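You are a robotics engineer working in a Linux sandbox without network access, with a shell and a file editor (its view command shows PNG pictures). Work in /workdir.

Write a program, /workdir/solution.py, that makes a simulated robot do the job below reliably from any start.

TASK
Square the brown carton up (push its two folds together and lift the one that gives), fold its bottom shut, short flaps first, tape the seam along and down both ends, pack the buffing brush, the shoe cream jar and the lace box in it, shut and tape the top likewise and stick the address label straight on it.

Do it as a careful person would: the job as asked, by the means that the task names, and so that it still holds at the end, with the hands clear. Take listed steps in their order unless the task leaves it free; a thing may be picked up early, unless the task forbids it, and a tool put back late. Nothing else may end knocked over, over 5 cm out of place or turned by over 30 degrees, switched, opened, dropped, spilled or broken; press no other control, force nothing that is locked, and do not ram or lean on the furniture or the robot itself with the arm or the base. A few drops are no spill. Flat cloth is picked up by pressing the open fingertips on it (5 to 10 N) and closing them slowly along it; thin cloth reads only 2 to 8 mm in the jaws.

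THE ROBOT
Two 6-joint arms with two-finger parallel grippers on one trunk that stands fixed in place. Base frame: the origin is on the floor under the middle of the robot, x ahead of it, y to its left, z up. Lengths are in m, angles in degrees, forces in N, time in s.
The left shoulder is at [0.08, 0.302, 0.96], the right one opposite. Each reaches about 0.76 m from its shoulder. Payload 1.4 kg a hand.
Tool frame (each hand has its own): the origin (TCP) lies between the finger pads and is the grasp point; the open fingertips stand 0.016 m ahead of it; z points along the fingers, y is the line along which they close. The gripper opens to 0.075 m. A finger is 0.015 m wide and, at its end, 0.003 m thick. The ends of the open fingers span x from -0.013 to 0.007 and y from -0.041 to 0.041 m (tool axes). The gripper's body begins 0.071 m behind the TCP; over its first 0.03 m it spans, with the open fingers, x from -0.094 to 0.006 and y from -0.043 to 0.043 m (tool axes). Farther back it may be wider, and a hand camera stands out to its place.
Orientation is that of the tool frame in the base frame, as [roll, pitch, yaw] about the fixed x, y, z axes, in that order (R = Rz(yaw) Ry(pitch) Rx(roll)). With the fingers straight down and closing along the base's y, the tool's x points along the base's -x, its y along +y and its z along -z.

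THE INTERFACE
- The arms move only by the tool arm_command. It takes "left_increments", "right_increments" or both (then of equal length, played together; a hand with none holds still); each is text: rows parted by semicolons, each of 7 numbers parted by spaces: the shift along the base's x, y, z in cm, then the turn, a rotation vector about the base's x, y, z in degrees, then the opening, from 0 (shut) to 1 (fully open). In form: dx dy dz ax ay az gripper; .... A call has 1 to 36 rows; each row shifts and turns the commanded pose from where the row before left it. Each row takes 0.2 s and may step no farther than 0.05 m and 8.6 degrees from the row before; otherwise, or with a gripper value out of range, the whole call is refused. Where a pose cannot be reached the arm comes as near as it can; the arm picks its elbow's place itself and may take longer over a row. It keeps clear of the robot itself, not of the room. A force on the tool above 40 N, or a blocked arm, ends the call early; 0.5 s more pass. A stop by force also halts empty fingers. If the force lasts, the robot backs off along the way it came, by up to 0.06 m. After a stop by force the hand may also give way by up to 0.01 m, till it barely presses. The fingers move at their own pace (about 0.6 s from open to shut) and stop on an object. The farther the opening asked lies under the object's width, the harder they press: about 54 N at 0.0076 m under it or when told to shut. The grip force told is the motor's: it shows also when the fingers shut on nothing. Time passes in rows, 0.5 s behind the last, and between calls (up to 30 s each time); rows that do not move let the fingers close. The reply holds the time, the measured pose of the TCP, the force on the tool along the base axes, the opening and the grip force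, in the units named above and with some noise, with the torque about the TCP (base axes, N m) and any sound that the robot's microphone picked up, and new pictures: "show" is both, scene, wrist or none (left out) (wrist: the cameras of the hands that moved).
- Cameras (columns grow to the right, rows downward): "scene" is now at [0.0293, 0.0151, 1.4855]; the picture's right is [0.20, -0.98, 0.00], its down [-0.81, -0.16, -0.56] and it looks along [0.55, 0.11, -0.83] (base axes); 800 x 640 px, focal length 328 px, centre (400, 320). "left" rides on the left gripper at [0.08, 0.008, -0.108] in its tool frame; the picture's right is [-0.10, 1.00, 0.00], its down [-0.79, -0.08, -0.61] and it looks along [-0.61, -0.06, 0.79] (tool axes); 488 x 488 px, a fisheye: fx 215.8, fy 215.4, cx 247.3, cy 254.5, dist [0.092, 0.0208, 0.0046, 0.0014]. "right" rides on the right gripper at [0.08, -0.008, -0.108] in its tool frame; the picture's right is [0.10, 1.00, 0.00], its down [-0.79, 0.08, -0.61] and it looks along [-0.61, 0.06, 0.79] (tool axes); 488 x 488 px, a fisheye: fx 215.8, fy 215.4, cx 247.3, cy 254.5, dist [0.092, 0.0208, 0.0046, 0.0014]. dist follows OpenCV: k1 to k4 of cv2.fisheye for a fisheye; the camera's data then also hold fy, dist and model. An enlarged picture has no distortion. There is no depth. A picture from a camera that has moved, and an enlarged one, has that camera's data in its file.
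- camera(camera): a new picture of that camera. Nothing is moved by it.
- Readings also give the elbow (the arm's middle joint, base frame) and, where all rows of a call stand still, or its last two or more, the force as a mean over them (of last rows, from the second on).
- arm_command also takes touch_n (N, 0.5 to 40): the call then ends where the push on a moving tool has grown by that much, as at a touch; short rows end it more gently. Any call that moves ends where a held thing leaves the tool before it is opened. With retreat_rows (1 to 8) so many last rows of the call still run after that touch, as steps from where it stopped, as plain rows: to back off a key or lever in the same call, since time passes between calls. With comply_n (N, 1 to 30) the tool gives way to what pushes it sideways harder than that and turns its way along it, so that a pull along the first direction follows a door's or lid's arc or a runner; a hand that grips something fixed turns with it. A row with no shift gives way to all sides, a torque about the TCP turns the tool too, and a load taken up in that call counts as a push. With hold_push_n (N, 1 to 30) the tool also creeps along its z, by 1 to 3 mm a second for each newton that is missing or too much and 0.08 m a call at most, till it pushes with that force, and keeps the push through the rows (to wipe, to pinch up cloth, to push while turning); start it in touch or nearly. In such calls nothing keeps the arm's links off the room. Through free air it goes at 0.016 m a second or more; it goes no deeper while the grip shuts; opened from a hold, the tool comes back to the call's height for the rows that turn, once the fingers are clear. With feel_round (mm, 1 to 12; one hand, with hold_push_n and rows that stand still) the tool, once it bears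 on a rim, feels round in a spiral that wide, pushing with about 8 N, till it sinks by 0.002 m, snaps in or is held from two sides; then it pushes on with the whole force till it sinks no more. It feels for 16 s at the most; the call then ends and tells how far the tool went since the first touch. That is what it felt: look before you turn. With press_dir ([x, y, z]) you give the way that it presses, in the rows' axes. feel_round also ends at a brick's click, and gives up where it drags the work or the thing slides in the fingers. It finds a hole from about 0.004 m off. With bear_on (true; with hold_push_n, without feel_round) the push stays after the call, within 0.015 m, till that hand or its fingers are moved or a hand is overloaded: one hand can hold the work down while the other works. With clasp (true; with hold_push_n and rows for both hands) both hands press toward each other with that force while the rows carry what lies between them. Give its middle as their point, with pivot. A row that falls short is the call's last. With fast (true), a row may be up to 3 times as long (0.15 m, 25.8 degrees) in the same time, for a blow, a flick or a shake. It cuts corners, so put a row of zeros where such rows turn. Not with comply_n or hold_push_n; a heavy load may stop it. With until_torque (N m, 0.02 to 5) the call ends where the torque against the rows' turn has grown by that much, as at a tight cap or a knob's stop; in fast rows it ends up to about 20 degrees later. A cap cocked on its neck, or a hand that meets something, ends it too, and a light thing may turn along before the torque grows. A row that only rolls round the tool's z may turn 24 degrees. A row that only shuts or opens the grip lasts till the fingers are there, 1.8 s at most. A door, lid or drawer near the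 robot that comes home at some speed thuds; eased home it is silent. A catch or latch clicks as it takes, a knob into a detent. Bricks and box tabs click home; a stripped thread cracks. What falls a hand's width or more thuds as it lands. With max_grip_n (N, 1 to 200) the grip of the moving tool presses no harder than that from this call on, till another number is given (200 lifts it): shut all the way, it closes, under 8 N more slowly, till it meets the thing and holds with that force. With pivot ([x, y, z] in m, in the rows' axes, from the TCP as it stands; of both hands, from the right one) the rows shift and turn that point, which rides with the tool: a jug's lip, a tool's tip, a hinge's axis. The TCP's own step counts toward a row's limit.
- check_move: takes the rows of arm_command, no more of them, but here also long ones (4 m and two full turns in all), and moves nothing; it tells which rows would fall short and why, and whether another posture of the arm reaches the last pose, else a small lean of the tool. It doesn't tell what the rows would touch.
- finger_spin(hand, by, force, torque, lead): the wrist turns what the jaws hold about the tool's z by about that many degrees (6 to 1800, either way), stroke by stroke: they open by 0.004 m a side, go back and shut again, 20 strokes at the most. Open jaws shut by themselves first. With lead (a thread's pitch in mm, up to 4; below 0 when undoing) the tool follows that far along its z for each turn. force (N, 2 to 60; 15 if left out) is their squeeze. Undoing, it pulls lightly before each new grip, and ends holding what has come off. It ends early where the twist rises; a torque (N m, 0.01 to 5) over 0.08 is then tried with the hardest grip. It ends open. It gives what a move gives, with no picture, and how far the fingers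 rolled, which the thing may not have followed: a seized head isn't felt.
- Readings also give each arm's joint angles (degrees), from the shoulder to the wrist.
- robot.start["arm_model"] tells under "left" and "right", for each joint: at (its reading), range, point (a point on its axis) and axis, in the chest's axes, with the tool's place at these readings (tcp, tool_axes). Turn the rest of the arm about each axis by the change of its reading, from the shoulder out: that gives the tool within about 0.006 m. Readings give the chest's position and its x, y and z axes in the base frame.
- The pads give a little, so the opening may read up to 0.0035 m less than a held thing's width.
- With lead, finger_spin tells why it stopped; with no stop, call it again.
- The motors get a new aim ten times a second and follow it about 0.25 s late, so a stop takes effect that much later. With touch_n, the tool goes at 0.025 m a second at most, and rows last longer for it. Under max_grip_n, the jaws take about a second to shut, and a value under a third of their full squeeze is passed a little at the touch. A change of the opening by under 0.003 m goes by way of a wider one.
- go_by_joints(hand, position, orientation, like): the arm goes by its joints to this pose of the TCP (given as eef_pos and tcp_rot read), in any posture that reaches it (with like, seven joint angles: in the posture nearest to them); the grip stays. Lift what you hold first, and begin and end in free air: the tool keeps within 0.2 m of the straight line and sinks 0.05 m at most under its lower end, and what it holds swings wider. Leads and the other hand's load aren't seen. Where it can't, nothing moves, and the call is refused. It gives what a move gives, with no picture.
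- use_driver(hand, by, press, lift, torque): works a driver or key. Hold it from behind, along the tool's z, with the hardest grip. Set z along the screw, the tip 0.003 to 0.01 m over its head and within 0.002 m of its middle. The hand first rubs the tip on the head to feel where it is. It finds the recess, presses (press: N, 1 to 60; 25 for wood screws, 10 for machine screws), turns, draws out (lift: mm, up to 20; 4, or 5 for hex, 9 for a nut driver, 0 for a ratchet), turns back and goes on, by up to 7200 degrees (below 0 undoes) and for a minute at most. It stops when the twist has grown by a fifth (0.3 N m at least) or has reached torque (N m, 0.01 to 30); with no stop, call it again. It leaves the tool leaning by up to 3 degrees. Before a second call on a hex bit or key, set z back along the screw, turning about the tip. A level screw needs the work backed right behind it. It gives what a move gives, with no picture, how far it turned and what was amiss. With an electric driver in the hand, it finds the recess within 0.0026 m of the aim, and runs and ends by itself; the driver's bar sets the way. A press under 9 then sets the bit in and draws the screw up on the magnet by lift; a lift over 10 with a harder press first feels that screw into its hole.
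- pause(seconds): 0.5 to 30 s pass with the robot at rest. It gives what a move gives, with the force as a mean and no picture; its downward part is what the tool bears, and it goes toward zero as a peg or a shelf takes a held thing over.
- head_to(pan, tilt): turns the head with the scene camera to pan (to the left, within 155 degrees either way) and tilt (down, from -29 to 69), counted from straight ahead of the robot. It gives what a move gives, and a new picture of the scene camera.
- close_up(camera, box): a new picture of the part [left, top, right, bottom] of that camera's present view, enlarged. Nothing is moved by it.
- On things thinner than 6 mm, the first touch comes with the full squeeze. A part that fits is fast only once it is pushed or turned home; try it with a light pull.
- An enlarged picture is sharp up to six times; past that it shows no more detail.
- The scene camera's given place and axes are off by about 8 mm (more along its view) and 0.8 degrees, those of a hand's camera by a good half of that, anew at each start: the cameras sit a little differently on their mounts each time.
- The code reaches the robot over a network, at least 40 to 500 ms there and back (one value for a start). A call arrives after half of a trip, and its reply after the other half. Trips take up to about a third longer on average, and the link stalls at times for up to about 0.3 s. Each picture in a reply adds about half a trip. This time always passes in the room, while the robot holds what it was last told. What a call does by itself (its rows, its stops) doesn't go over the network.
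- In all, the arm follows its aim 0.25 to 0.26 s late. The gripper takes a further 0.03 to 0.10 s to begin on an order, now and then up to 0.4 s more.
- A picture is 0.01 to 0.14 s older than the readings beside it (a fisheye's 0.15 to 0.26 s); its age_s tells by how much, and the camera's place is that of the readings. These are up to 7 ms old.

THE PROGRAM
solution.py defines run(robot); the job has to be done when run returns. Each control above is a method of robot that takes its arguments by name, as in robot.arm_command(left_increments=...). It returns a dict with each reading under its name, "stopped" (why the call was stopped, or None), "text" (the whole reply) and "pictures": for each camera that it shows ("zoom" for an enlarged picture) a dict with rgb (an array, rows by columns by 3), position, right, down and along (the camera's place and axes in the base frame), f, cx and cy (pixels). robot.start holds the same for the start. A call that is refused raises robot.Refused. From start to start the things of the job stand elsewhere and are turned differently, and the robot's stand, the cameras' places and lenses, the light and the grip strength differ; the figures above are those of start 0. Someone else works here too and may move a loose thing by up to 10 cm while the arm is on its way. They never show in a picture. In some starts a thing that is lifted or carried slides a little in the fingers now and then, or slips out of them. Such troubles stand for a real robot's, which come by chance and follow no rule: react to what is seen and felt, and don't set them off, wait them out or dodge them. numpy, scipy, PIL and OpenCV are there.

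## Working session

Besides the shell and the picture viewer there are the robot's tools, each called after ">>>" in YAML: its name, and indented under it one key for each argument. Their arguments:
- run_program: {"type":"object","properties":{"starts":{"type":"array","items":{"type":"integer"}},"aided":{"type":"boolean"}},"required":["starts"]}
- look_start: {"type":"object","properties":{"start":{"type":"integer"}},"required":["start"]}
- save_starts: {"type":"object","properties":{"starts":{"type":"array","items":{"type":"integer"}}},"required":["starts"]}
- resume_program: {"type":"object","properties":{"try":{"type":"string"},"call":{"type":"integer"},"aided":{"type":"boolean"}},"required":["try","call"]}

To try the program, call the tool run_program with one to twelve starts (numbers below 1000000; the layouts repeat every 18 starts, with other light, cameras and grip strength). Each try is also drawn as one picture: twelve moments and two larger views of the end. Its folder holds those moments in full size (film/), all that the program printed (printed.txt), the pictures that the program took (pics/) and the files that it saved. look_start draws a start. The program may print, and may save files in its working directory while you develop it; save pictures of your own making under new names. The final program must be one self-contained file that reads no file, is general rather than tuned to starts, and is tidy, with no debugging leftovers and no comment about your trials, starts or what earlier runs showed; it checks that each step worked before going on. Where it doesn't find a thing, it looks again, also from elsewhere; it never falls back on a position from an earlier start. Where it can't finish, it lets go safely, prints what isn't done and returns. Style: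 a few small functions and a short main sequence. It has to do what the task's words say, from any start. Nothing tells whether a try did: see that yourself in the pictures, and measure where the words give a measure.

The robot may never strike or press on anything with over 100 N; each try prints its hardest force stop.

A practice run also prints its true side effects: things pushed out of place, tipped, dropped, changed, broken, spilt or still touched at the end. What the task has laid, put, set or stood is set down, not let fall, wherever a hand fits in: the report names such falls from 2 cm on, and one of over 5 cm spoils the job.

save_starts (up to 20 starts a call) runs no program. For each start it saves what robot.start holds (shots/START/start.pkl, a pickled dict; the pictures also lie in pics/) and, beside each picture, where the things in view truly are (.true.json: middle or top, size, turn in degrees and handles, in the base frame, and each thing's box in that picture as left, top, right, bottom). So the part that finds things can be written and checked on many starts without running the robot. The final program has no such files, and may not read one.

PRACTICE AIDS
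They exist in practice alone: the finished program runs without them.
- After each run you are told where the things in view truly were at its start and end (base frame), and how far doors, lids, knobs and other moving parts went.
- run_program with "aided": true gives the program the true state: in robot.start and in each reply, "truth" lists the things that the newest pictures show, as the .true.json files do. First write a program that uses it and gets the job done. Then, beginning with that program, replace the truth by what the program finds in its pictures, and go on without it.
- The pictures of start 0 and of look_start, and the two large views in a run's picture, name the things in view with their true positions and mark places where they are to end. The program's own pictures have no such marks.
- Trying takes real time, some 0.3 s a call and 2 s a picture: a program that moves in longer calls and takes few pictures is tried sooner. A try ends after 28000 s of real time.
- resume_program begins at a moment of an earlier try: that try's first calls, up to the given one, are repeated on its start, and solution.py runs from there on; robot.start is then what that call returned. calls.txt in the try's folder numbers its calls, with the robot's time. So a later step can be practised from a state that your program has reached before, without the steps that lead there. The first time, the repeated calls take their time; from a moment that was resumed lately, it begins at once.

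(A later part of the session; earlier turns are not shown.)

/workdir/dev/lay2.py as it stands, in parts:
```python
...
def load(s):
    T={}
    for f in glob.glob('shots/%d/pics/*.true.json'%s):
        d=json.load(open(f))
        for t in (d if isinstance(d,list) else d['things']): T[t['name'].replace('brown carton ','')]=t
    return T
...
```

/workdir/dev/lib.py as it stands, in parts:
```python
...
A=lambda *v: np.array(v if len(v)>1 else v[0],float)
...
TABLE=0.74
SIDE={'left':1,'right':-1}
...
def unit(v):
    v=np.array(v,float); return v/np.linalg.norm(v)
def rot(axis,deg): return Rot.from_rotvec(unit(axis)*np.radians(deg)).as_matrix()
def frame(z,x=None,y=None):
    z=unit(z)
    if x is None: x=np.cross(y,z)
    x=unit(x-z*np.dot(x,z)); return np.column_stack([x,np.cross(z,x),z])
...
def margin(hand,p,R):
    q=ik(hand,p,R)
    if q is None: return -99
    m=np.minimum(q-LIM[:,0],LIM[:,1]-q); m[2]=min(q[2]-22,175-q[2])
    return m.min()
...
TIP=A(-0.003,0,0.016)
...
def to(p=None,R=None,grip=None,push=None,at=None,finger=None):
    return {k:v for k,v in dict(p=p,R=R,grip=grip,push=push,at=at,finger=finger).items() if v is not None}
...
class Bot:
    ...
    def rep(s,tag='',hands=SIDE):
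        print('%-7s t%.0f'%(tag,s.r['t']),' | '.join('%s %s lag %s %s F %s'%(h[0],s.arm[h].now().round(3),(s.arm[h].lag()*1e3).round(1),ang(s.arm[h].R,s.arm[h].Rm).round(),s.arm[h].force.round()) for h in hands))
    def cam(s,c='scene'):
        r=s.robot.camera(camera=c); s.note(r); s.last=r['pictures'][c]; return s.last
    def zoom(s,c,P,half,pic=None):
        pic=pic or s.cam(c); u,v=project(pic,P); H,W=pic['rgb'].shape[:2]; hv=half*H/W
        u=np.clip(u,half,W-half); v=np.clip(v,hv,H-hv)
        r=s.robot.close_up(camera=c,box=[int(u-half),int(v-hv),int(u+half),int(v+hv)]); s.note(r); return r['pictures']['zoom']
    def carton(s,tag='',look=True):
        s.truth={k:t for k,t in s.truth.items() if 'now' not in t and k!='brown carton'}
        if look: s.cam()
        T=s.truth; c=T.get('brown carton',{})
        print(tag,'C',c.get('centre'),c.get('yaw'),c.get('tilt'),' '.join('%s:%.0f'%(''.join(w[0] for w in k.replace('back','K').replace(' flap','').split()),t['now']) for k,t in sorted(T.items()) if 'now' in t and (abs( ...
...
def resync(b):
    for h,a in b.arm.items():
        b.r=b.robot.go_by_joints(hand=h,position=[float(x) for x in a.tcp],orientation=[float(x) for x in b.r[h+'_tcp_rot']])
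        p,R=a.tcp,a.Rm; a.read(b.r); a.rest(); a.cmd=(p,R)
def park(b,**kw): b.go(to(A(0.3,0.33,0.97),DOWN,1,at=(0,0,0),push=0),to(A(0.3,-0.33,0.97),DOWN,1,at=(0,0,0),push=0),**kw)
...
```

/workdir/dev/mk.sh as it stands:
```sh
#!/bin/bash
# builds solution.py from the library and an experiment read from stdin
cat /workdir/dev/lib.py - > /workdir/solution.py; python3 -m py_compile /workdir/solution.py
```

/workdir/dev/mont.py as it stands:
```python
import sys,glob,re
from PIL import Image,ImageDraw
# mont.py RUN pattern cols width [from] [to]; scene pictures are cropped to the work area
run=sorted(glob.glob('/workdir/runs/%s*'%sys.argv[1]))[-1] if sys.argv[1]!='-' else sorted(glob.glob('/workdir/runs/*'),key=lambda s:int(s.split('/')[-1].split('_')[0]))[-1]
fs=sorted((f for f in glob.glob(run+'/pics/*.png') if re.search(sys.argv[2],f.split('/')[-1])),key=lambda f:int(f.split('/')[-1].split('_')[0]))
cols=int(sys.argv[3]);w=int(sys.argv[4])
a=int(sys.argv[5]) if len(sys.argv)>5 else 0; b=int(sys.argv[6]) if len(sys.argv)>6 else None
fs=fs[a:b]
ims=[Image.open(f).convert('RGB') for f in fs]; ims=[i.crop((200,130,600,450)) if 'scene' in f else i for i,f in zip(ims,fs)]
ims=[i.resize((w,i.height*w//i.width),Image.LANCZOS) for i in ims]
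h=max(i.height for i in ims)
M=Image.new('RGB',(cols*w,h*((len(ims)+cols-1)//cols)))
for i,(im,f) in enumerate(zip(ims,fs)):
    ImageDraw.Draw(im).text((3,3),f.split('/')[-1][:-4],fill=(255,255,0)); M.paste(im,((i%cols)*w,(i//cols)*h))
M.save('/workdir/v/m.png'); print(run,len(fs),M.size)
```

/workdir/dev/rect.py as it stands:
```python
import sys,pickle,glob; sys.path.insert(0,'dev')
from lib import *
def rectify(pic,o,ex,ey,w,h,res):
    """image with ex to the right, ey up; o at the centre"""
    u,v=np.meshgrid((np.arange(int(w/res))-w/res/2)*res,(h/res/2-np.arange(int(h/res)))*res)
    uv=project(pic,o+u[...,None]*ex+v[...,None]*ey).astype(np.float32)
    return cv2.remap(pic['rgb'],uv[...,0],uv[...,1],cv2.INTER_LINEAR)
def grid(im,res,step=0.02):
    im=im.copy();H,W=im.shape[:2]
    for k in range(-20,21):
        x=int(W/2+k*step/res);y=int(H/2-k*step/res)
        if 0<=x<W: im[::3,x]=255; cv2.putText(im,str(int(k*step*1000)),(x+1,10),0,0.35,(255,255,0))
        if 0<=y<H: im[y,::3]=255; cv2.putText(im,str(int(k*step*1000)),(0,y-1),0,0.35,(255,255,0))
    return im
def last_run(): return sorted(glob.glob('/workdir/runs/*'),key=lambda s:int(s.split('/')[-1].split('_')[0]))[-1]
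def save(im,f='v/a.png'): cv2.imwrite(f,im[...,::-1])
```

>>> resume_program:
  try: "026_start14"
  call: 39
  aided: true

```text
start 14: the program ran to its end; ended at 92 s after 18 calls; force stops 0; side effects: none; picture: runs/027_start14/film.png
truly, at the start (base frame, m): buffing brush middle [0.392, 0.166, 0.757], turned -3.0 degrees; brown carton inside top [0.372, -0.023, 0.818], turned -85.0 degrees; shoe cream jar middle [0.402, -0.534, 0.76], turned -166.0 degrees; lace box middle [0.396, 0.291, 0.752], turned 132.0 degrees; address label middle [0.518, 0.237, 0.815], turned -98.0 degrees; brown carton back bottom flap middle [0.341, -0.176, 0.751], turned to 0.0 degrees (shut 90.0, open 0.0); brown carton front bottom flap middle [0.328, -0.027, 0.742], turned to 0.0 degrees (shut 90.0, open 0.0); brown carton left bottom flap middle [0.329, 0.009, 0.748], turned to 0.0 degrees (shut 90.0, open 0.0); brown carton back wall middle [0.429, -0.169, 0.751], turned to 178.0 degrees (shut 90.0, open 0.0); brown carton left wall middle [0.413, 0.016, 0.748], turned to 2.0 degrees (shut 90.0, open 0.0); brown carton back top flap middle [0.518, -0.161, 0.751], turned to 0.0 degrees (shut 90.0, open 0.0); brown carton front top flap middle [0.505, -0.012, 0.742], turned to 0.0 degrees (shut 90.0, open 0.0); brown carton left top flap middle [0.498, 0.023, 0.748], turned to 0.0 degrees (shut 90.0, open 0.0); label feeder middle [0.543, 0.233, 0.777], turned -98.0 degrees; red tape gun middle [0.556, -0.381, 0.769], turned 8.0 degrees; leaflet middle [0.736, -0.05, 0.873], turned -89.0 degrees
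truly, at the end (base frame, m): brown carton middle [0.348, -0.048, 0.866], turned -97.0 degrees; buffing brush middle [0.359, 0.426, 0.757], turned -6.0 degrees; brown carton inside top [0.424, -0.058, 0.911], turned -97.0 degrees; shoe cream jar middle [0.402, -0.534, 0.76], turned -166.0 degrees; lace box middle [0.396, 0.291, 0.752], turned 132.0 degrees; address label middle [0.512, 0.265, 0.815], turned -113.0 degrees; brown carton right bottom flap middle [0.411, -0.162, 0.951], turned to -0.0 degrees (shut 90.0, open 0.0); brown carton right wall middle [0.411, -0.162, 0.866], turned to 95.2 degrees (shut 90.0, open 0.0); brown carton right top flap middle [0.411, -0.162, 0.782], turned to -0.0 degrees (shut 90.0, open 0.0); brown carton front bottom flap middle [0.348, -0.048, 0.955], turned to 0.2 degrees (shut 90.0, open 0.0); brown carton left bottom flap middle [0.439, 0.06, 0.951], turned to -0.1 degrees (shut 90.0, open 0.0); label feeder middle [0.536, 0.254, 0.777], turned -113.0 degrees; brown carton left wall middle [0.439, 0.06, 0.866], turned to 95.2 degrees (shut 90.0, open 0.0); brown carton back bottom flap middle [0.502, -0.054, 0.955], turned to 0.0 degrees (shut 90.0, open 0.0); brown carton front top flap middle [0.349, -0.049, 0.778], turned to 1.4 degrees (shut 90.0, open 0.0); red tape gun middle [0.556, -0.381, 0.769], turned 8.0 degrees
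truly, parts that move: brown carton back bottom flap turns from 90 (shut) to 0 (open) degrees: 0 at the start, 0 to 0 on the way, 0 at the end; brown carton front bottom flap turns from 90 (shut) to 0 (open) degrees: 0 at the start, 0 to 0.6 on the way, 0.2 at the end; brown carton left bottom flap turns from 90 (shut) to 0 (open) degrees: 0 at the start, -0.1 to 0 on the way, -0.1 at the end; brown carton back wall turns from 90 (shut) to 0 (open) degrees: 178 at the start, 45 to 178 on the way, 84.8 at the end; brown carton left wall turns from 90 (shut) to 0 (open) degrees: 2 at the start, 2 to 135 on the way, 95.2 at the end; brown carton back top flap turns from 90 (shut) to 0 (open) degrees: 0 at the start, 0 to 0 on the way, 0 at the end; brown carton front top flap turns from 90 (shut) to 0 (open) degrees: 0 at the start, 0 to 1.4 on the way, 1.4 at the end; brown carton left top flap turns from 90 (shut) to 0 (open) degrees: 0 at the start, 0 to 5.5 on the way, 0.9 at the end
limit left [  9.4365  58.1941 143.969  -98.8229  41.3215  97.6659] [0.3942 0.0808 0.8185]
!! limit left [ 10.6808  58.287  143.6304 -98.9671  42.5197  98.1803] [0.3946 0.0746 0.8185]
!! limit left [ 11.9117  58.3664 143.2643 -99.0418  43.7072  98.6657] [0.3951 0.0683 0.8185]
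!! limit left [ 12.4812  58.2997 143.1285 -99.1842  43.0072  98.6657] [0.3951 0.0683 0.8185]
!! limit left [ 13.0508  58.2331 142.9926 -99.3266  42.3071  98.6657] [0.3951 0.0683 0.8185]
!! limit left [ 13.6203  58.1664 142.8567 -99.469   41.6071  98.6656] [0.3951 0.0683 0.8185]
!! limit left [ 14.1898  58.0997 142.7208 -99.6114  40.9071  98.6656] [0.3951 0.0683 0.8185]
clasp   t74 l [0.403 0.075 0.819] lag [-8.  -6.4 -0.4] [-0. -0. -2.] F [-5. 16. 12.] | r [ 0.404 -0.158  0.82 ] lag [ 7.4 -0.4 -1.1] [-1. -1. -1.] F [-2. -9. -1.]
clasp C None None None Kw:91 lw:89
!! limit left [ 14.1898  52.7225 145.5679 -96.0549  40.9071  98.6656] [0.3951 0.0683 0.8335]
half C [0.361, -0.051, 0.844] -93.0 48 Kw:88 lw:92 rw:92
        t77 l [0.42  0.07  0.877] lag [-11.5  -4.2  25.6] [-4.  1. -3.] F [-2.  8. -3.] | r [ 0.413 -0.155  0.914] lag [  2.6  -5.9 -11.6] [-3.  1. -1.] F [-4. -7.  1.]
turned C [0.351, -0.051, 0.87] -98.0 85 Kw:82 lw:98 rw:98
        t80 l [0.428 0.067 0.861] lag [-8.2 -3.4 20.8] [-3.  3. -0.] F [-2.  9. -0.] | r [ 0.42 -0.16  0.89] lag [ 0.4 -3.7 -7.7] [-2.  1. -0.] F [-6. -9.  3.]
down C [0.351, -0.049, 0.866] -99.0 87 Kw:82 lw:98 rw:98
        t82 l [0.429 0.067 0.858] lag [-8.8 -3.6  6.4] [ 0.  2. -1.] F [ 0. 12.  3.] | r [ 0.419 -0.16   0.878] lag [  1.1  -3.2 -14.2] [-2. -1.  1.] F [ -6. -13.   8.]
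free C [0.348, -0.048, 0.866] -97.0 90 Kw:85 lw:95 rw:95
!! limit right [-17.9334  46.7442  80.2817  90.9819  41.5362  52.1823] [ 0.4134 -0.2616  0.93  ]
!! limit right [-17.6343  46.2044  77.8095  93.0726  46.3319  46.8378] [ 0.4047 -0.2668  0.9331]
!! limit right [-17.1482  45.1404  76.0813  94.3066  50.9584  41.9903] [ 0.3959 -0.2721  0.9362]
!! limit right [-16.5012  43.5564  75.1384  94.7969  55.4135  37.4676] [ 0.3872 -0.2774  0.9392]
!! limit right [-15.7163  41.453   75.0096  93.7162  59.6988  33.1535] [ 0.3785 -0.2826  0.9423]
!! limit right [-14.814   38.8368  76.8972  92.9238  63.817   28.9642] [ 0.3698 -0.2879  0.9454]
!! limit right [-13.8129  35.7247  78.3721  91.5789  67.7698  24.8358] [ 0.3611 -0.2932  0.9485]
!! limit right [-12.7304  32.1435  80.576   89.7455  71.557   20.7167] [ 0.3523 -0.2984  0.9515]
stands C [0.348, -0.048, 0.866] -97.0 90 ft:1 lw:95 rw:95
```

```bash
cd /workdir; cat > dev/fl.py <<'E'
def fold_short(b,end='bottom',most=140):
    b.carton('before'); T=b.truth; P={h:A(T['%s %s flap'%(h,end)]['pivot']) for h in SIDE}; print(P)
    if P['left'][1]<P['right'][1]: P={'left':P['right'],'right':P['left']}
    l=unit(P['left']-P['right']); a=np.cross(l,Z)
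    def pose(h,th,r,off=0.004):
        s=SIDE[h]; t=np.radians(th); e=np.cos(t)*Z-s*l*np.sin(t); n=s*l*np.cos(t)+Z*np.sin(t); k=np.clip(th/120,0,1)
        z=unit((0.55-0.15*k)*a-s*(0.55-0.35*k)*l-(0.62+0.27*k)*Z)
        return to(P[h]+e*r+n*off,frame(z,-a),0,at=TIP)
    def go(*ps,**kw): b.go(*[[pose(h,*p) for p in ps] for h in SIDE],**kw)
    go((0,0.06,0.06),(0,0.05,0.02),w=60); b.rep()
    go((0,0.05),(20,0.05),(40,0.05),(60,0.05),(75,0.05),(90,0.05),v=0.06); b.carton('90'); b.rep()
    go((75,0.05),(50,0.05),(20,0.05),(0,0.05,0.01),v=0.06); b.carton('free')
    go((30,0.05),(60,0.05),(90,0.05),(105,0.05),(120,0.05),(most,0.05),v=0.06); b.carton('most'); b.rep(); b.zoom('scene',(P['left']+P['right'])/2,130,b.last)
    go((110,0.05),(90,0.05),(50,0.05),(20,0.06),v=0.06); b.carton('free'); b.robot.pause(seconds=5); b.carton('later')
    park(b); b.zoom('scene',(P['left']+P['right'])/2,130)
E
(cat dev/fl.py; cat <<'E'
def run(robot):
    b=Bot(robot); resync(b)
    fold_short(b)
E
) | dev/mk.sh; tail -1 runs/027_start14/calls.txt
```

```text
57 92.0 s camera
```

>>> resume_program:
  try: "027_start14"
  call: 57
  aided: true

```text
start 14: the program ran to its end; ended at 123 s after 18 calls; force stops 0; side effects: care carton right bottom is still touched; picture: runs/028_start14/film.png
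truly, at the start (base frame, m): buffing brush middle [0.392, 0.166, 0.757], turned -3.0 degrees; brown carton inside top [0.372, -0.023, 0.818], turned -85.0 degrees; shoe cream jar middle [0.402, -0.534, 0.76], turned -166.0 degrees; lace box middle [0.396, 0.291, 0.752], turned 132.0 degrees; address label middle [0.518, 0.237, 0.815], turned -98.0 degrees; brown carton back bottom flap middle [0.341, -0.176, 0.751], turned to 0.0 degrees (shut 90.0, open 0.0); brown carton front bottom flap middle [0.328, -0.027, 0.742], turned to 0.0 degrees (shut 90.0, open 0.0); brown carton left bottom flap middle [0.329, 0.009, 0.748], turned to 0.0 degrees (shut 90.0, open 0.0); brown carton back wall middle [0.429, -0.169, 0.751], turned to 178.0 degrees (shut 90.0, open 0.0); brown carton left wall middle [0.413, 0.016, 0.748], turned to 2.0 degrees (shut 90.0, open 0.0); brown carton back top flap middle [0.518, -0.161, 0.751], turned to 0.0 degrees (shut 90.0, open 0.0); brown carton front top flap middle [0.505, -0.012, 0.742], turned to 0.0 degrees (shut 90.0, open 0.0); brown carton left top flap middle [0.498, 0.023, 0.748], turned to 0.0 degrees (shut 90.0, open 0.0); label feeder middle [0.543, 0.233, 0.777], turned -98.0 degrees; red tape gun middle [0.556, -0.381, 0.769], turned 8.0 degrees; leaflet middle [0.736, -0.05, 0.873], turned -89.0 degrees
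truly, at the end (base frame, m): brown carton middle [0.247, -0.321, 0.861], turned -78.0 degrees; buffing brush middle [0.359, 0.426, 0.757], turned -6.0 degrees; brown carton inside top [0.32, -0.305, 0.909], turned -78.0 degrees; shoe cream jar middle [0.402, -0.534, 0.76], turned -166.0 degrees; lace box middle [0.396, 0.291, 0.752], turned 132.0 degrees; address label middle [0.512, 0.265, 0.815], turned -113.0 degrees; brown carton front bottom flap middle [0.244, -0.322, 0.95], turned to 0.2 degrees (shut 90.0, open 0.0); brown carton right bottom flap middle [0.339, -0.393, 0.94], turned to 41.0 degrees (shut 90.0, open 0.0); brown carton back bottom flap middle [0.395, -0.296, 0.956], turned to 0.0 degrees (shut 90.0, open 0.0); brown carton left bottom flap middle [0.296, -0.2, 0.948], turned to 1.2 degrees (shut 90.0, open 0.0); brown carton right wall middle [0.347, -0.418, 0.865], turned to 87.3 degrees (shut 90.0, open 0.0); brown carton back wall middle [0.399, -0.296, 0.867], turned to 92.7 degrees (shut 90.0, open 0.0); brown carton left wall middle [0.299, -0.199, 0.863], turned to 87.3 degrees (shut 90.0, open 0.0); brown carton front top flap middle [0.252, -0.321, 0.772], turned to 1.3 degrees (shut 90.0, open 0.0); brown carton right top flap middle [0.35, -0.417, 0.78], turned to 1.4 degrees (shut 90.0, open 0.0); brown carton back top flap middle [0.402, -0.296, 0.778], turned to 0.8 degrees (shut 90.0, open 0.0)
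truly, parts that move: brown carton back bottom flap turns from 90 (shut) to 0 (open) degrees: 0 at the start, 0 to 0 on the way, 0 at the end; brown carton front bottom flap turns from 90 (shut) to 0 (open) degrees: 0 at the start, 0 to 0.2 on the way, 0.2 at the end; brown carton left bottom flap turns from 90 (shut) to 0 (open) degrees: 0 at the start, -0.1 to 9.9 on the way, 1.2 at the end; brown carton back wall turns from 90 (shut) to 0 (open) degrees: 178 at the start, 81.8 to 178 on the way, 92.7 at the end; brown carton left wall turns from 90 (shut) to 0 (open) degrees: 2 at the start, 2 to 98.2 on the way, 87.3 at the end; brown carton back top flap turns from 90 (shut) to 0 (open) degrees: 0 at the start, 0 to 1.2 on the way, 0.8 at the end; brown carton front top flap turns from 90 (shut) to 0 (open) degrees: 0 at the start, 0 to 1.4 on the way, 1.3 at the end; brown carton left top flap turns from 90 (shut) to 0 (open) degrees: 0 at the start, 0 to 0.9 on the way, 0.9 at the end
before C [0.348, -0.048, 0.866] -97.0 90 ft:1 lw:95 rw:95
{'left': array([0.439, 0.06 , 0.913]), 'right': array([ 0.411, -0.162,  0.913])}
        t98 l [0.442 0.08  0.962] lag [-0.4 -0.1  1. ] [-0. -0.  0.] F [-0.  1.  1.] | r [ 0.406 -0.182  0.962] lag [2.1 0.4 0.5] [-0. -0.  0.] F [-0. -2.  1.]
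90 C [0.351, -0.059, 0.866] -98.0 90 Kt:1 Kw:90 lb:10 lw:90 rb:83 rw:90
        t101 l [0.449 0.031 0.927] lag [-16.  -20.7 -10.4] [-3.  3. -3.] F [-4.  9.  2.] | r [ 0.425 -0.126  0.921] lag [-8.  13.5 -3.8] [2. 2. 2.] F [-4. -5.  2.]
free C [0.334, -0.102, 0.866] -94.0 90 Kt:1 Kw:93 ft:1 lb:2 lw:87 rb:37 rw:87
most C [0.33, -0.118, 0.866] -91.0 90 Kt:1 Kw:93 ft:1 lb:1 lw:87 rb:42 rw:87
        t109 l [0.436 0.025 0.879] lag [-1.5  0.  -1.5] [0. 0. 0.] F [ 3. -2.  1.] | r [ 0.416 -0.124  0.883] lag [-0.9 -2.8 -5.6] [-0.  0. -0.] F [1. 1. 1.]
free C [0.33, -0.118, 0.866] -91.0 90 Kw:93 ft:1 lb:1 lw:87 rb:42 rw:87
later C [0.33, -0.118, 0.866] -91.0 90 Kw:93 ft:1 lb:1 lw:87 rb:42 rw:87
```

```bash
cd /workdir; python3 dev/mont.py - 'scene|zoom' 3 440 0 6
```

```text
/workdir/runs/028_start14 6 (1320, 704)
```

View /workdir/v/m.png

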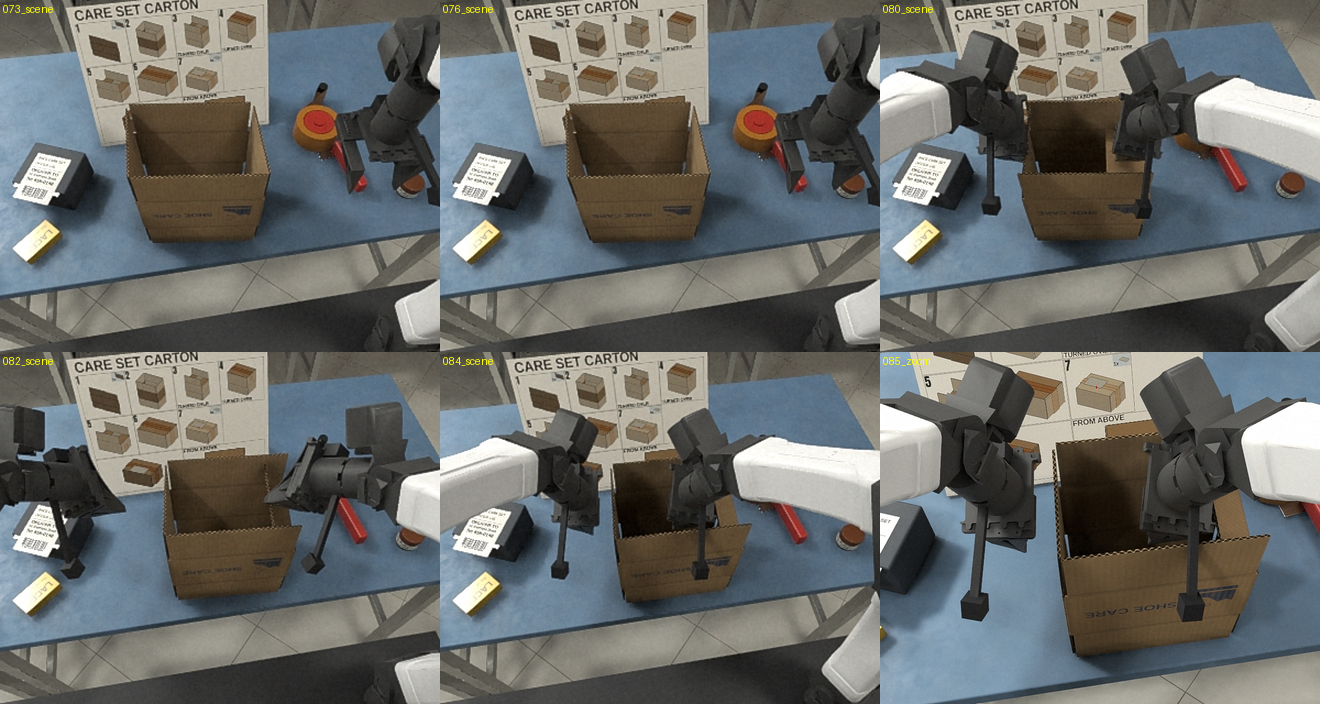

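```bash
cd /workdir; cat > dev/fl.py <<'E'
def fold_short(b,end='bottom',most=140):
    b.carton('before'); T=b.truth; P={h:A(T['%s %s flap'%(h,end)]['pivot']) for h in SIDE}; print(P)
    if P['left'][1]<P['right'][1]: P={'left':P['right'],'right':P['left']}
    l=unit(P['left']-P['right']); a=np.cross(l,Z)
    def pose(h,th,r,off=0.004):
        s=SIDE[h]; t=np.radians(th); e=np.cos(t)*Z-s*l*np.sin(t); n=s*l*np.cos(t)+Z*np.sin(t); k=np.clip(th/120,0,1)
        z=unit((0.55-0.15*k)*a-s*(0.55-0.35*k)*l-(0.62+0.27*k)*Z)
        return to(P[h]+e*r+n*off,frame(z,-a),0,at=TIP)
    def go(*ps,**kw): b.go(*[[pose(h,*p) for p in ps] for h in SIDE],**kw)
    go((0,0.06,0.06),(0,0.06,0.02),w=60); b.rep()
    for th in (0,10,20,30,45,60,75,90):
        go((th,0.06),v=0.04); b.carton('%d'%th); b.rep()
        if th in(20,45): b.cam('left'); b.cam('right')
E
(cat dev/fl.py; cat <<'E'
def run(robot):
    b=Bot(robot); resync(b)
    fold_short(b)
E
) | dev/mk.sh
```

```text
(no output)
```

>>> resume_program:
  try: "027_start14"
  call: 57
  aided: true

```text
start 14: the program ran to its end; ended at 114 s after 24 calls; force stops 0; side effects: care carton left bottom is still touched; picture: runs/029_start14/film.png
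truly, at the start (base frame, m): buffing brush middle [0.392, 0.166, 0.757], turned -3.0 degrees; brown carton inside top [0.372, -0.023, 0.818], turned -85.0 degrees; shoe cream jar middle [0.402, -0.534, 0.76], turned -166.0 degrees; lace box middle [0.396, 0.291, 0.752], turned 132.0 degrees; address label middle [0.518, 0.237, 0.815], turned -98.0 degrees; brown carton back bottom flap middle [0.341, -0.176, 0.751], turned to 0.0 degrees (shut 90.0, open 0.0); brown carton front bottom flap middle [0.328, -0.027, 0.742], turned to 0.0 degrees (shut 90.0, open 0.0); brown carton left bottom flap middle [0.329, 0.009, 0.748], turned to 0.0 degrees (shut 90.0, open 0.0); brown carton back wall middle [0.429, -0.169, 0.751], turned to 178.0 degrees (shut 90.0, open 0.0); brown carton left wall middle [0.413, 0.016, 0.748], turned to 2.0 degrees (shut 90.0, open 0.0); brown carton back top flap middle [0.518, -0.161, 0.751], turned to 0.0 degrees (shut 90.0, open 0.0); brown carton front top flap middle [0.505, -0.012, 0.742], turned to 0.0 degrees (shut 90.0, open 0.0); brown carton left top flap middle [0.498, 0.023, 0.748], turned to 0.0 degrees (shut 90.0, open 0.0); label feeder middle [0.543, 0.233, 0.777], turned -98.0 degrees; red tape gun middle [0.556, -0.381, 0.769], turned 8.0 degrees; leaflet middle [0.736, -0.05, 0.873], turned -89.0 degrees
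truly, at the end (base frame, m): brown carton middle [0.344, -0.095, 0.866], turned -97.0 degrees; buffing brush middle [0.359, 0.426, 0.757], turned -6.0 degrees; brown carton inside top [0.42, -0.104, 0.911], turned -97.0 degrees; shoe cream jar middle [0.402, -0.534, 0.76], turned -166.0 degrees; lace box middle [0.396, 0.291, 0.752], turned 132.0 degrees; address label middle [0.512, 0.265, 0.815], turned -113.0 degrees; brown carton left bottom flap middle [0.433, 0.002, 0.951], turned to 2.8 degrees (shut 90.0, open 0.0); brown carton left wall middle [0.433, 0.003, 0.866], turned to 87.1 degrees (shut 90.0, open 0.0); brown carton front bottom flap middle [0.344, -0.095, 0.955], turned to 0.2 degrees (shut 90.0, open 0.0); brown carton back bottom flap middle [0.496, -0.12, 0.955], turned to -1.2 degrees (shut 90.0, open 0.0); brown carton right bottom flap middle [0.41, -0.198, 0.945], turned to 33.1 degrees (shut 90.0, open 0.0); brown carton back wall middle [0.495, -0.12, 0.866], turned to 92.9 degrees (shut 90.0, open 0.0); brown carton left top flap middle [0.433, 0.003, 0.782], turned to 0.9 degrees (shut 90.0, open 0.0); brown carton front top flap middle [0.344, -0.095, 0.778], turned to 0.3 degrees (shut 90.0, open 0.0); brown carton back top flap middle [0.495, -0.12, 0.778], turned to 1.1 degrees (shut 90.0, open 0.0); label feeder middle [0.536, 0.254, 0.777], turned -113.0 degrees
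truly, parts that move: brown carton back bottom flap turns from 90 (shut) to 0 (open) degrees: 0 at the start, -1.2 to 0 on the way, -1.2 at the end; brown carton front bottom flap turns from 90 (shut) to 0 (open) degrees: 0 at the start, 0 to 0.2 on the way, 0.2 at the end; brown carton left bottom flap turns from 90 (shut) to 0 (open) degrees: 0 at the start, -0.1 to 13.6 on the way, 2.8 at the end; brown carton back wall turns from 90 (shut) to 0 (open) degrees: 178 at the start, 84.8 to 178 on the way, 92.9 at the end; brown carton left wall turns from 90 (shut) to 0 (open) degrees: 2 at the start, 2 to 95.2 on the way, 87.1 at the end; brown carton back top flap turns from 90 (shut) to 0 (open) degrees: 0 at the start, 0 to 1.1 on the way, 1.1 at the end; brown carton front top flap turns from 90 (shut) to 0 (open) degrees: 0 at the start, -0.2 to 1.4 on the way, 0.3 at the end; brown carton left top flap turns from 90 (shut) to 0 (open) degrees: 0 at the start, 0 to 0.9 on the way, 0.9 at the end
before C [0.348, -0.048, 0.866] -97.0 90 ft:1 lw:95 rw:95
{'left': array([0.439, 0.06 , 0.913]), 'right': array([ 0.411, -0.162,  0.913])}
        t98 l [0.441 0.081 0.971] lag [ 0.5 -1.3  2.2] [-0. -0. -0.] F [-2.  1.  1.] | r [ 0.406 -0.181  0.969] lag [ 2.8 -0.6  3.6] [-0. -1.  0.] F [ 2. -2.  1.]
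0 C [0.349, -0.045, 0.866] -97.0 90 Kw:87 ft:1 lw:93 rw:93
        t99 l [0.437 0.066 0.97 ] lag [ 2.1 -2.1  3.3] [-0. -0. -0.] F [-2.  2. -2.] | r [ 0.409 -0.166  0.972] lag [1.  0.4 0.9] [ 0. -0.  0.] F [-0. -2.  1.]
10 C [0.35, -0.042, 0.866] -97.0 90 Kw:88 ft:1 lb:3 lw:92 rb:5 rw:92
        t101 l [0.44  0.059 0.97 ] lag [-2.1 -5.3  2.9] [-1.  0. -1.] F [-1.  4. -1.] | r [ 0.412 -0.161  0.969] lag [-0.7  5.4  3.3] [ 1. -0.  1.] F [-2. -3. -3.]
20 C [0.352, -0.042, 0.866] -97.0 90 Kw:89 lb:7 lw:91 rb:11 rw:91
        t103 l [0.443 0.054 0.968] lag [ -6.1 -10.2   2.3] [-2.  1. -2.] F [-5.  6. -0.] | r [ 0.416 -0.155  0.968] lag [-3.4  9.8  2.8] [2. 0. 2.] F [-4. -4. -3.]
30 C [0.354, -0.042, 0.866] -97.0 90 Kw:89 lb:10 lw:91 rb:17 rw:91
        t105 l [0.444 0.05  0.967] lag [ -8.7 -16.4  -0.4] [-2.  1. -3.] F [-5.  7.  0.] | r [ 0.42  -0.149  0.965] lag [-5.4 13.6  1.9] [2. 0. 2.] F [-4. -5. -2.]
45 C [0.356, -0.044, 0.866] -98.0 90 Kw:89 lb:14 lw:91 rb:34 rw:91
        t107 l [0.449 0.042 0.965] lag [-14.8 -21.5  -6.7] [-3.  3. -3.] F [-5.  8.  1.] | r [ 0.424 -0.137  0.959] lag [-7.7 14.6 -0.5] [2. 1. 2.] F [-4. -6.  1.]
60 C [0.356, -0.047, 0.866] -100.0 90 Kw:91 lb:13 lw:89 rb:54 rw:89
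        t110 l [0.452 0.035 0.956] lag [-19.4 -24.2  -9.7] [-3.  4. -4.] F [-4. 10.  2.] | r [ 0.424 -0.13   0.946] lag [-7.2 17.8  0.2] [3. 1. 3.] F [-4. -6.  1.]
75 C [0.343, -0.088, 0.866] -97.0 90 Kb:-1 Kt:1 Kw:93 lb:2 lw:87 rb:33 rw:87
        t112 l [0.439 0.01  0.94 ] lag [-6.9 -6.1 -7.9] [-1.  3. -1.] F [-2.  2.  0.] | r [ 0.419 -0.113  0.933] lag [-1.3  7.  -0.3] [1. 1. 0.] F [-2. -2. -1.]
90 C [0.344, -0.095, 0.866] -97.0 90 Kb:-1 Kt:1 Kw:93 lb:3 lw:87 rb:33 rw:87
        t114 l [ 0.434 -0.001  0.927] lag [ -2.5   1.8 -10. ] [1. 1. 0.] F [-2.  3.  1.] | r [ 0.419 -0.104  0.916] lag [-0.4  1.3  0.5] [ 0.  0. -0.] F [-5. -3. -2.]
```

```bash
cd /workdir; for r in 002 003 004; do echo $r; ls runs/${r}_start8/pics | grep png | tr '\n' ' '; echo; done; python3 dev/mont.py 002 'zoom' 4 400
```

```text
002
000_left.png 000_right.png 000_scene.png 001_left.png 001_right.png 001_scene.png 002_scene.png 003_zoom.png 004_zoom.png 005_zoom.png 006_zoom.png 007_zoom.png 008_zoom.png 009_zoom.png 010_zoom.png 
003
000_left.png 000_right.png 000_scene.png 014_right.png 015_zoom.png 017_right.png 018_zoom.png 023_left.png 024_zoom.png 025_scene.png 026_zoom.png 027_zoom.png 
004
000_left.png 000_right.png 000_scene.png 007_left.png 007_right.png 007_scene.png 008_scene.png 009_right.png 009_scene.png 010_scene.png 011_right.png 011_scene.png 012_scene.png 013_scene.png 014_scene.png 017_scene.png 
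/workdir/runs/002_start8 8 (1600, 640)
```

View /workdir/v/m.png

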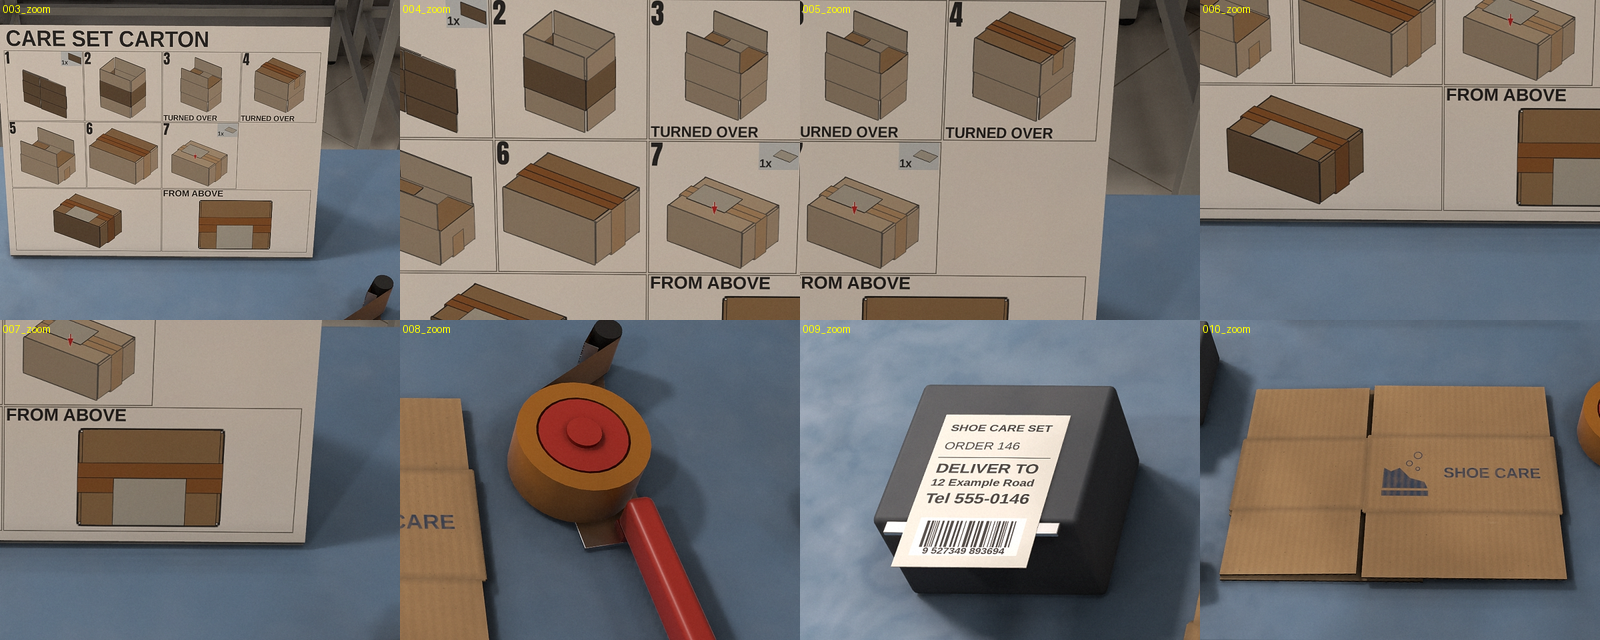

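```bash
cd /workdir; python3 dev/mont.py 003 '01[458]_|017|02[67]' 3 520
```

```text
/workdir/runs/003_start8 6 (1560, 1040)
```

View /workdir/v/m.png

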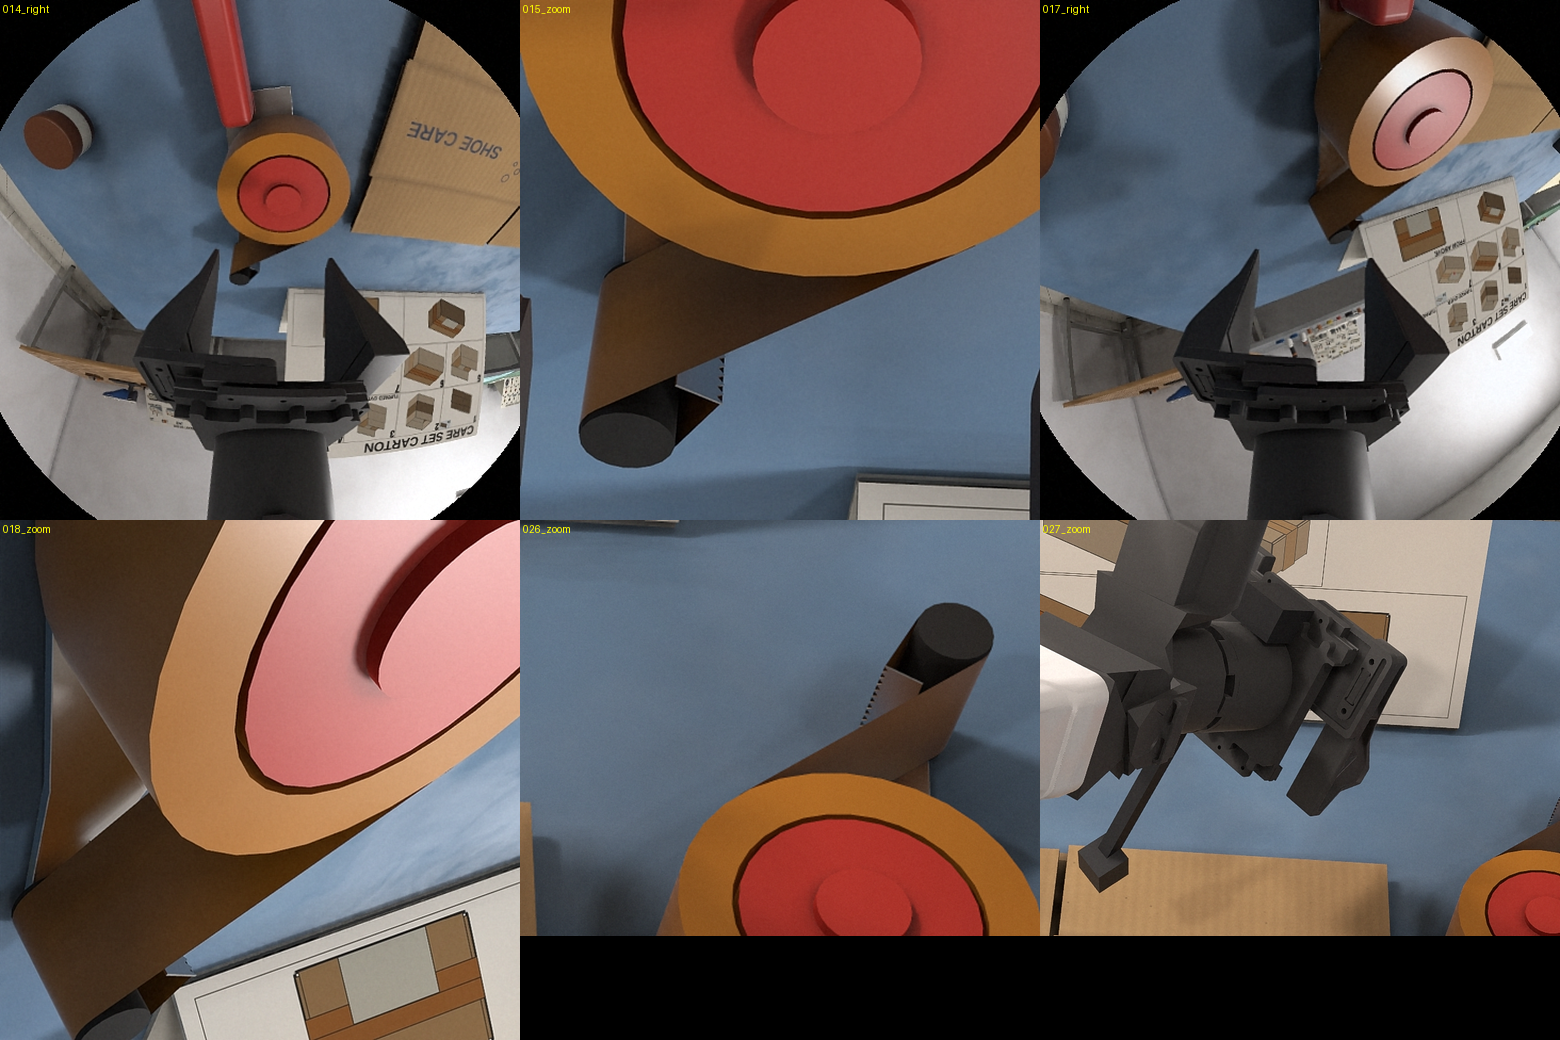

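```bash
cd /workdir; cat > /tmp/k2.py <<'E'
import sys; sys.path.insert(0,'dev')
from lib import *
ROLLER=A(0.1415,-0.0505,0.772); GRIP=A(-0.045,-0.018,0.769)
def gun_R(u,h):
    h=np.radians(h); gx=-(np.cos(h)*u+np.sin(h)*Z); gz=np.cross(Z,u); return np.column_stack([gx,np.cross(gz,gx),gz])
def tool(P,u,h,gam,flip=1,lean=0):
    G=gun_R(u,h); g=np.radians(gam); z=A(np.sin(g),0,-np.cos(g)); Rt=frame(z,X*flip)
    return P+G@(GRIP-ROLLER),G@Rt
def path(C,u,top):
    e=0.1136+0.012
    return [(C-u*(e+0.02)+Z*(top-0.045),90),(C-u*e+Z*(top-0.045),90),(C-u*e+Z*(top+0.012),88),(C+Z*(top+0.012),65),(C+u*e+Z*(top+0.012),48),(C+u*e+Z*(top-0.065),45),(C+u*e+Z*(top-0.065),65)]
for hand in ('right','left'):
  for psi in ((90,100,110,120,135,150,165) if hand=='right' else (30,45,60,75,90)):
    u=rot(Z,psi)@X; out=[]
    for x in (0.40,0.44,0.48,0.52):
        best=max((min(margin(hand,*tool(P,u,h,gam)) for top in(0.921,0.845) for P,h in path(A(x,y,0),u,top)),y,gam) for y in np.arange(-0.2,0.11,0.05) for gam in(-10,0,10,20,30,45))
        out.append('x%.2f m%3.0f y%.2f g%d'%(x,*best))
    print(hand,psi,' | '.join(out))
E
python3 /tmp/k2.py
```

```text
right 90 x0.40 m 16 y-0.20 g20 | x0.44 m 22 y-0.20 g10 | x0.48 m 26 y-0.20 g10 | x0.52 m 30 y-0.20 g10
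right 100 x0.40 m 22 y-0.20 g10 | x0.44 m 29 y-0.20 g10 | x0.48 m 33 y-0.20 g10 | x0.52 m 38 y-0.20 g10
right 110 x0.40 m 26 y-0.15 g10 | x0.44 m 32 y-0.15 g10 | x0.48 m 37 y-0.15 g10 | x0.52 m 40 y-0.15 g10
right 120 x0.40 m 31 y-0.10 g10 | x0.44 m 36 y-0.10 g10 | x0.48 m 40 y-0.05 g10 | x0.52 m 44 y-0.05 g10
right 135 x0.40 m 40 y0.05 g10 | x0.44 m 44 y0.10 g10 | x0.48 m 49 y0.10 g10 | x0.52 m 44 y0.05 g10
right 150 x0.40 m 46 y0.05 g20 | x0.44 m 40 y-0.00 g20 | x0.48 m 31 y0.10 g10 | x0.52 m 23 y0.10 g0
right 165 x0.40 m 25 y0.10 g10 | x0.44 m 21 y0.05 g10 | x0.48 m  8 y0.10 g0 | x0.52 m-16 y-0.00 g-10
left 30 x0.40 m 39 y-0.20 g0 | x0.44 m 31 y-0.15 g0 | x0.48 m 25 y-0.00 g0 | x0.52 m  9 y-0.05 g-10
left 45 x0.40 m 42 y-0.15 g10 | x0.44 m 47 y-0.15 g10 | x0.48 m 42 y-0.10 g10 | x0.52 m 40 y-0.10 g0
left 60 x0.40 m 46 y-0.05 g20 | x0.44 m 44 y-0.05 g20 | x0.48 m 42 y0.05 g10 | x0.52 m 45 y-0.00 g10
left 75 x0.40 m 39 y0.05 g30 | x0.44 m 38 y0.10 g20 | x0.48 m 46 y0.05 g20 | x0.52 m 43 y0.10 g20
left 90 x0.40 m 26 y0.10 g30 | x0.44 m 28 y0.10 g30 | x0.48 m 32 y0.10 g20 | x0.52 m 31 y0.10 g20
```

```bash
cd /workdir; cat > /tmp/t.py <<'E'
import sys,pickle; sys.path.insert(0,'dev')
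from rect import *
rows=[]
ims=[]
for s in range(18):
    st=pickle.load(open('shots/%d/start.pkl'%s,'rb')); pic=st['pictures']['scene']
    im=rectify(pic,A(0.6,0,TABLE),-Y,X,1.8,1.0,0.0035); im=im.copy()
    for x in np.arange(0.2,1.01,0.1): im[int((1.1-x)/0.0035),::4]=255
    for y in np.arange(-0.8,0.81,0.2): im[::4,int((0.9-y)/0.0035)]=255
    cv2.putText(im,str(s),(5,20),0,0.7,(255,255,0),2); ims.append(im)
save(np.vstack([np.hstack(ims[i:i+3]) for i in range(0,18,3)]))
E
python3 /tmp/t.py
```

```text
(no output)
```

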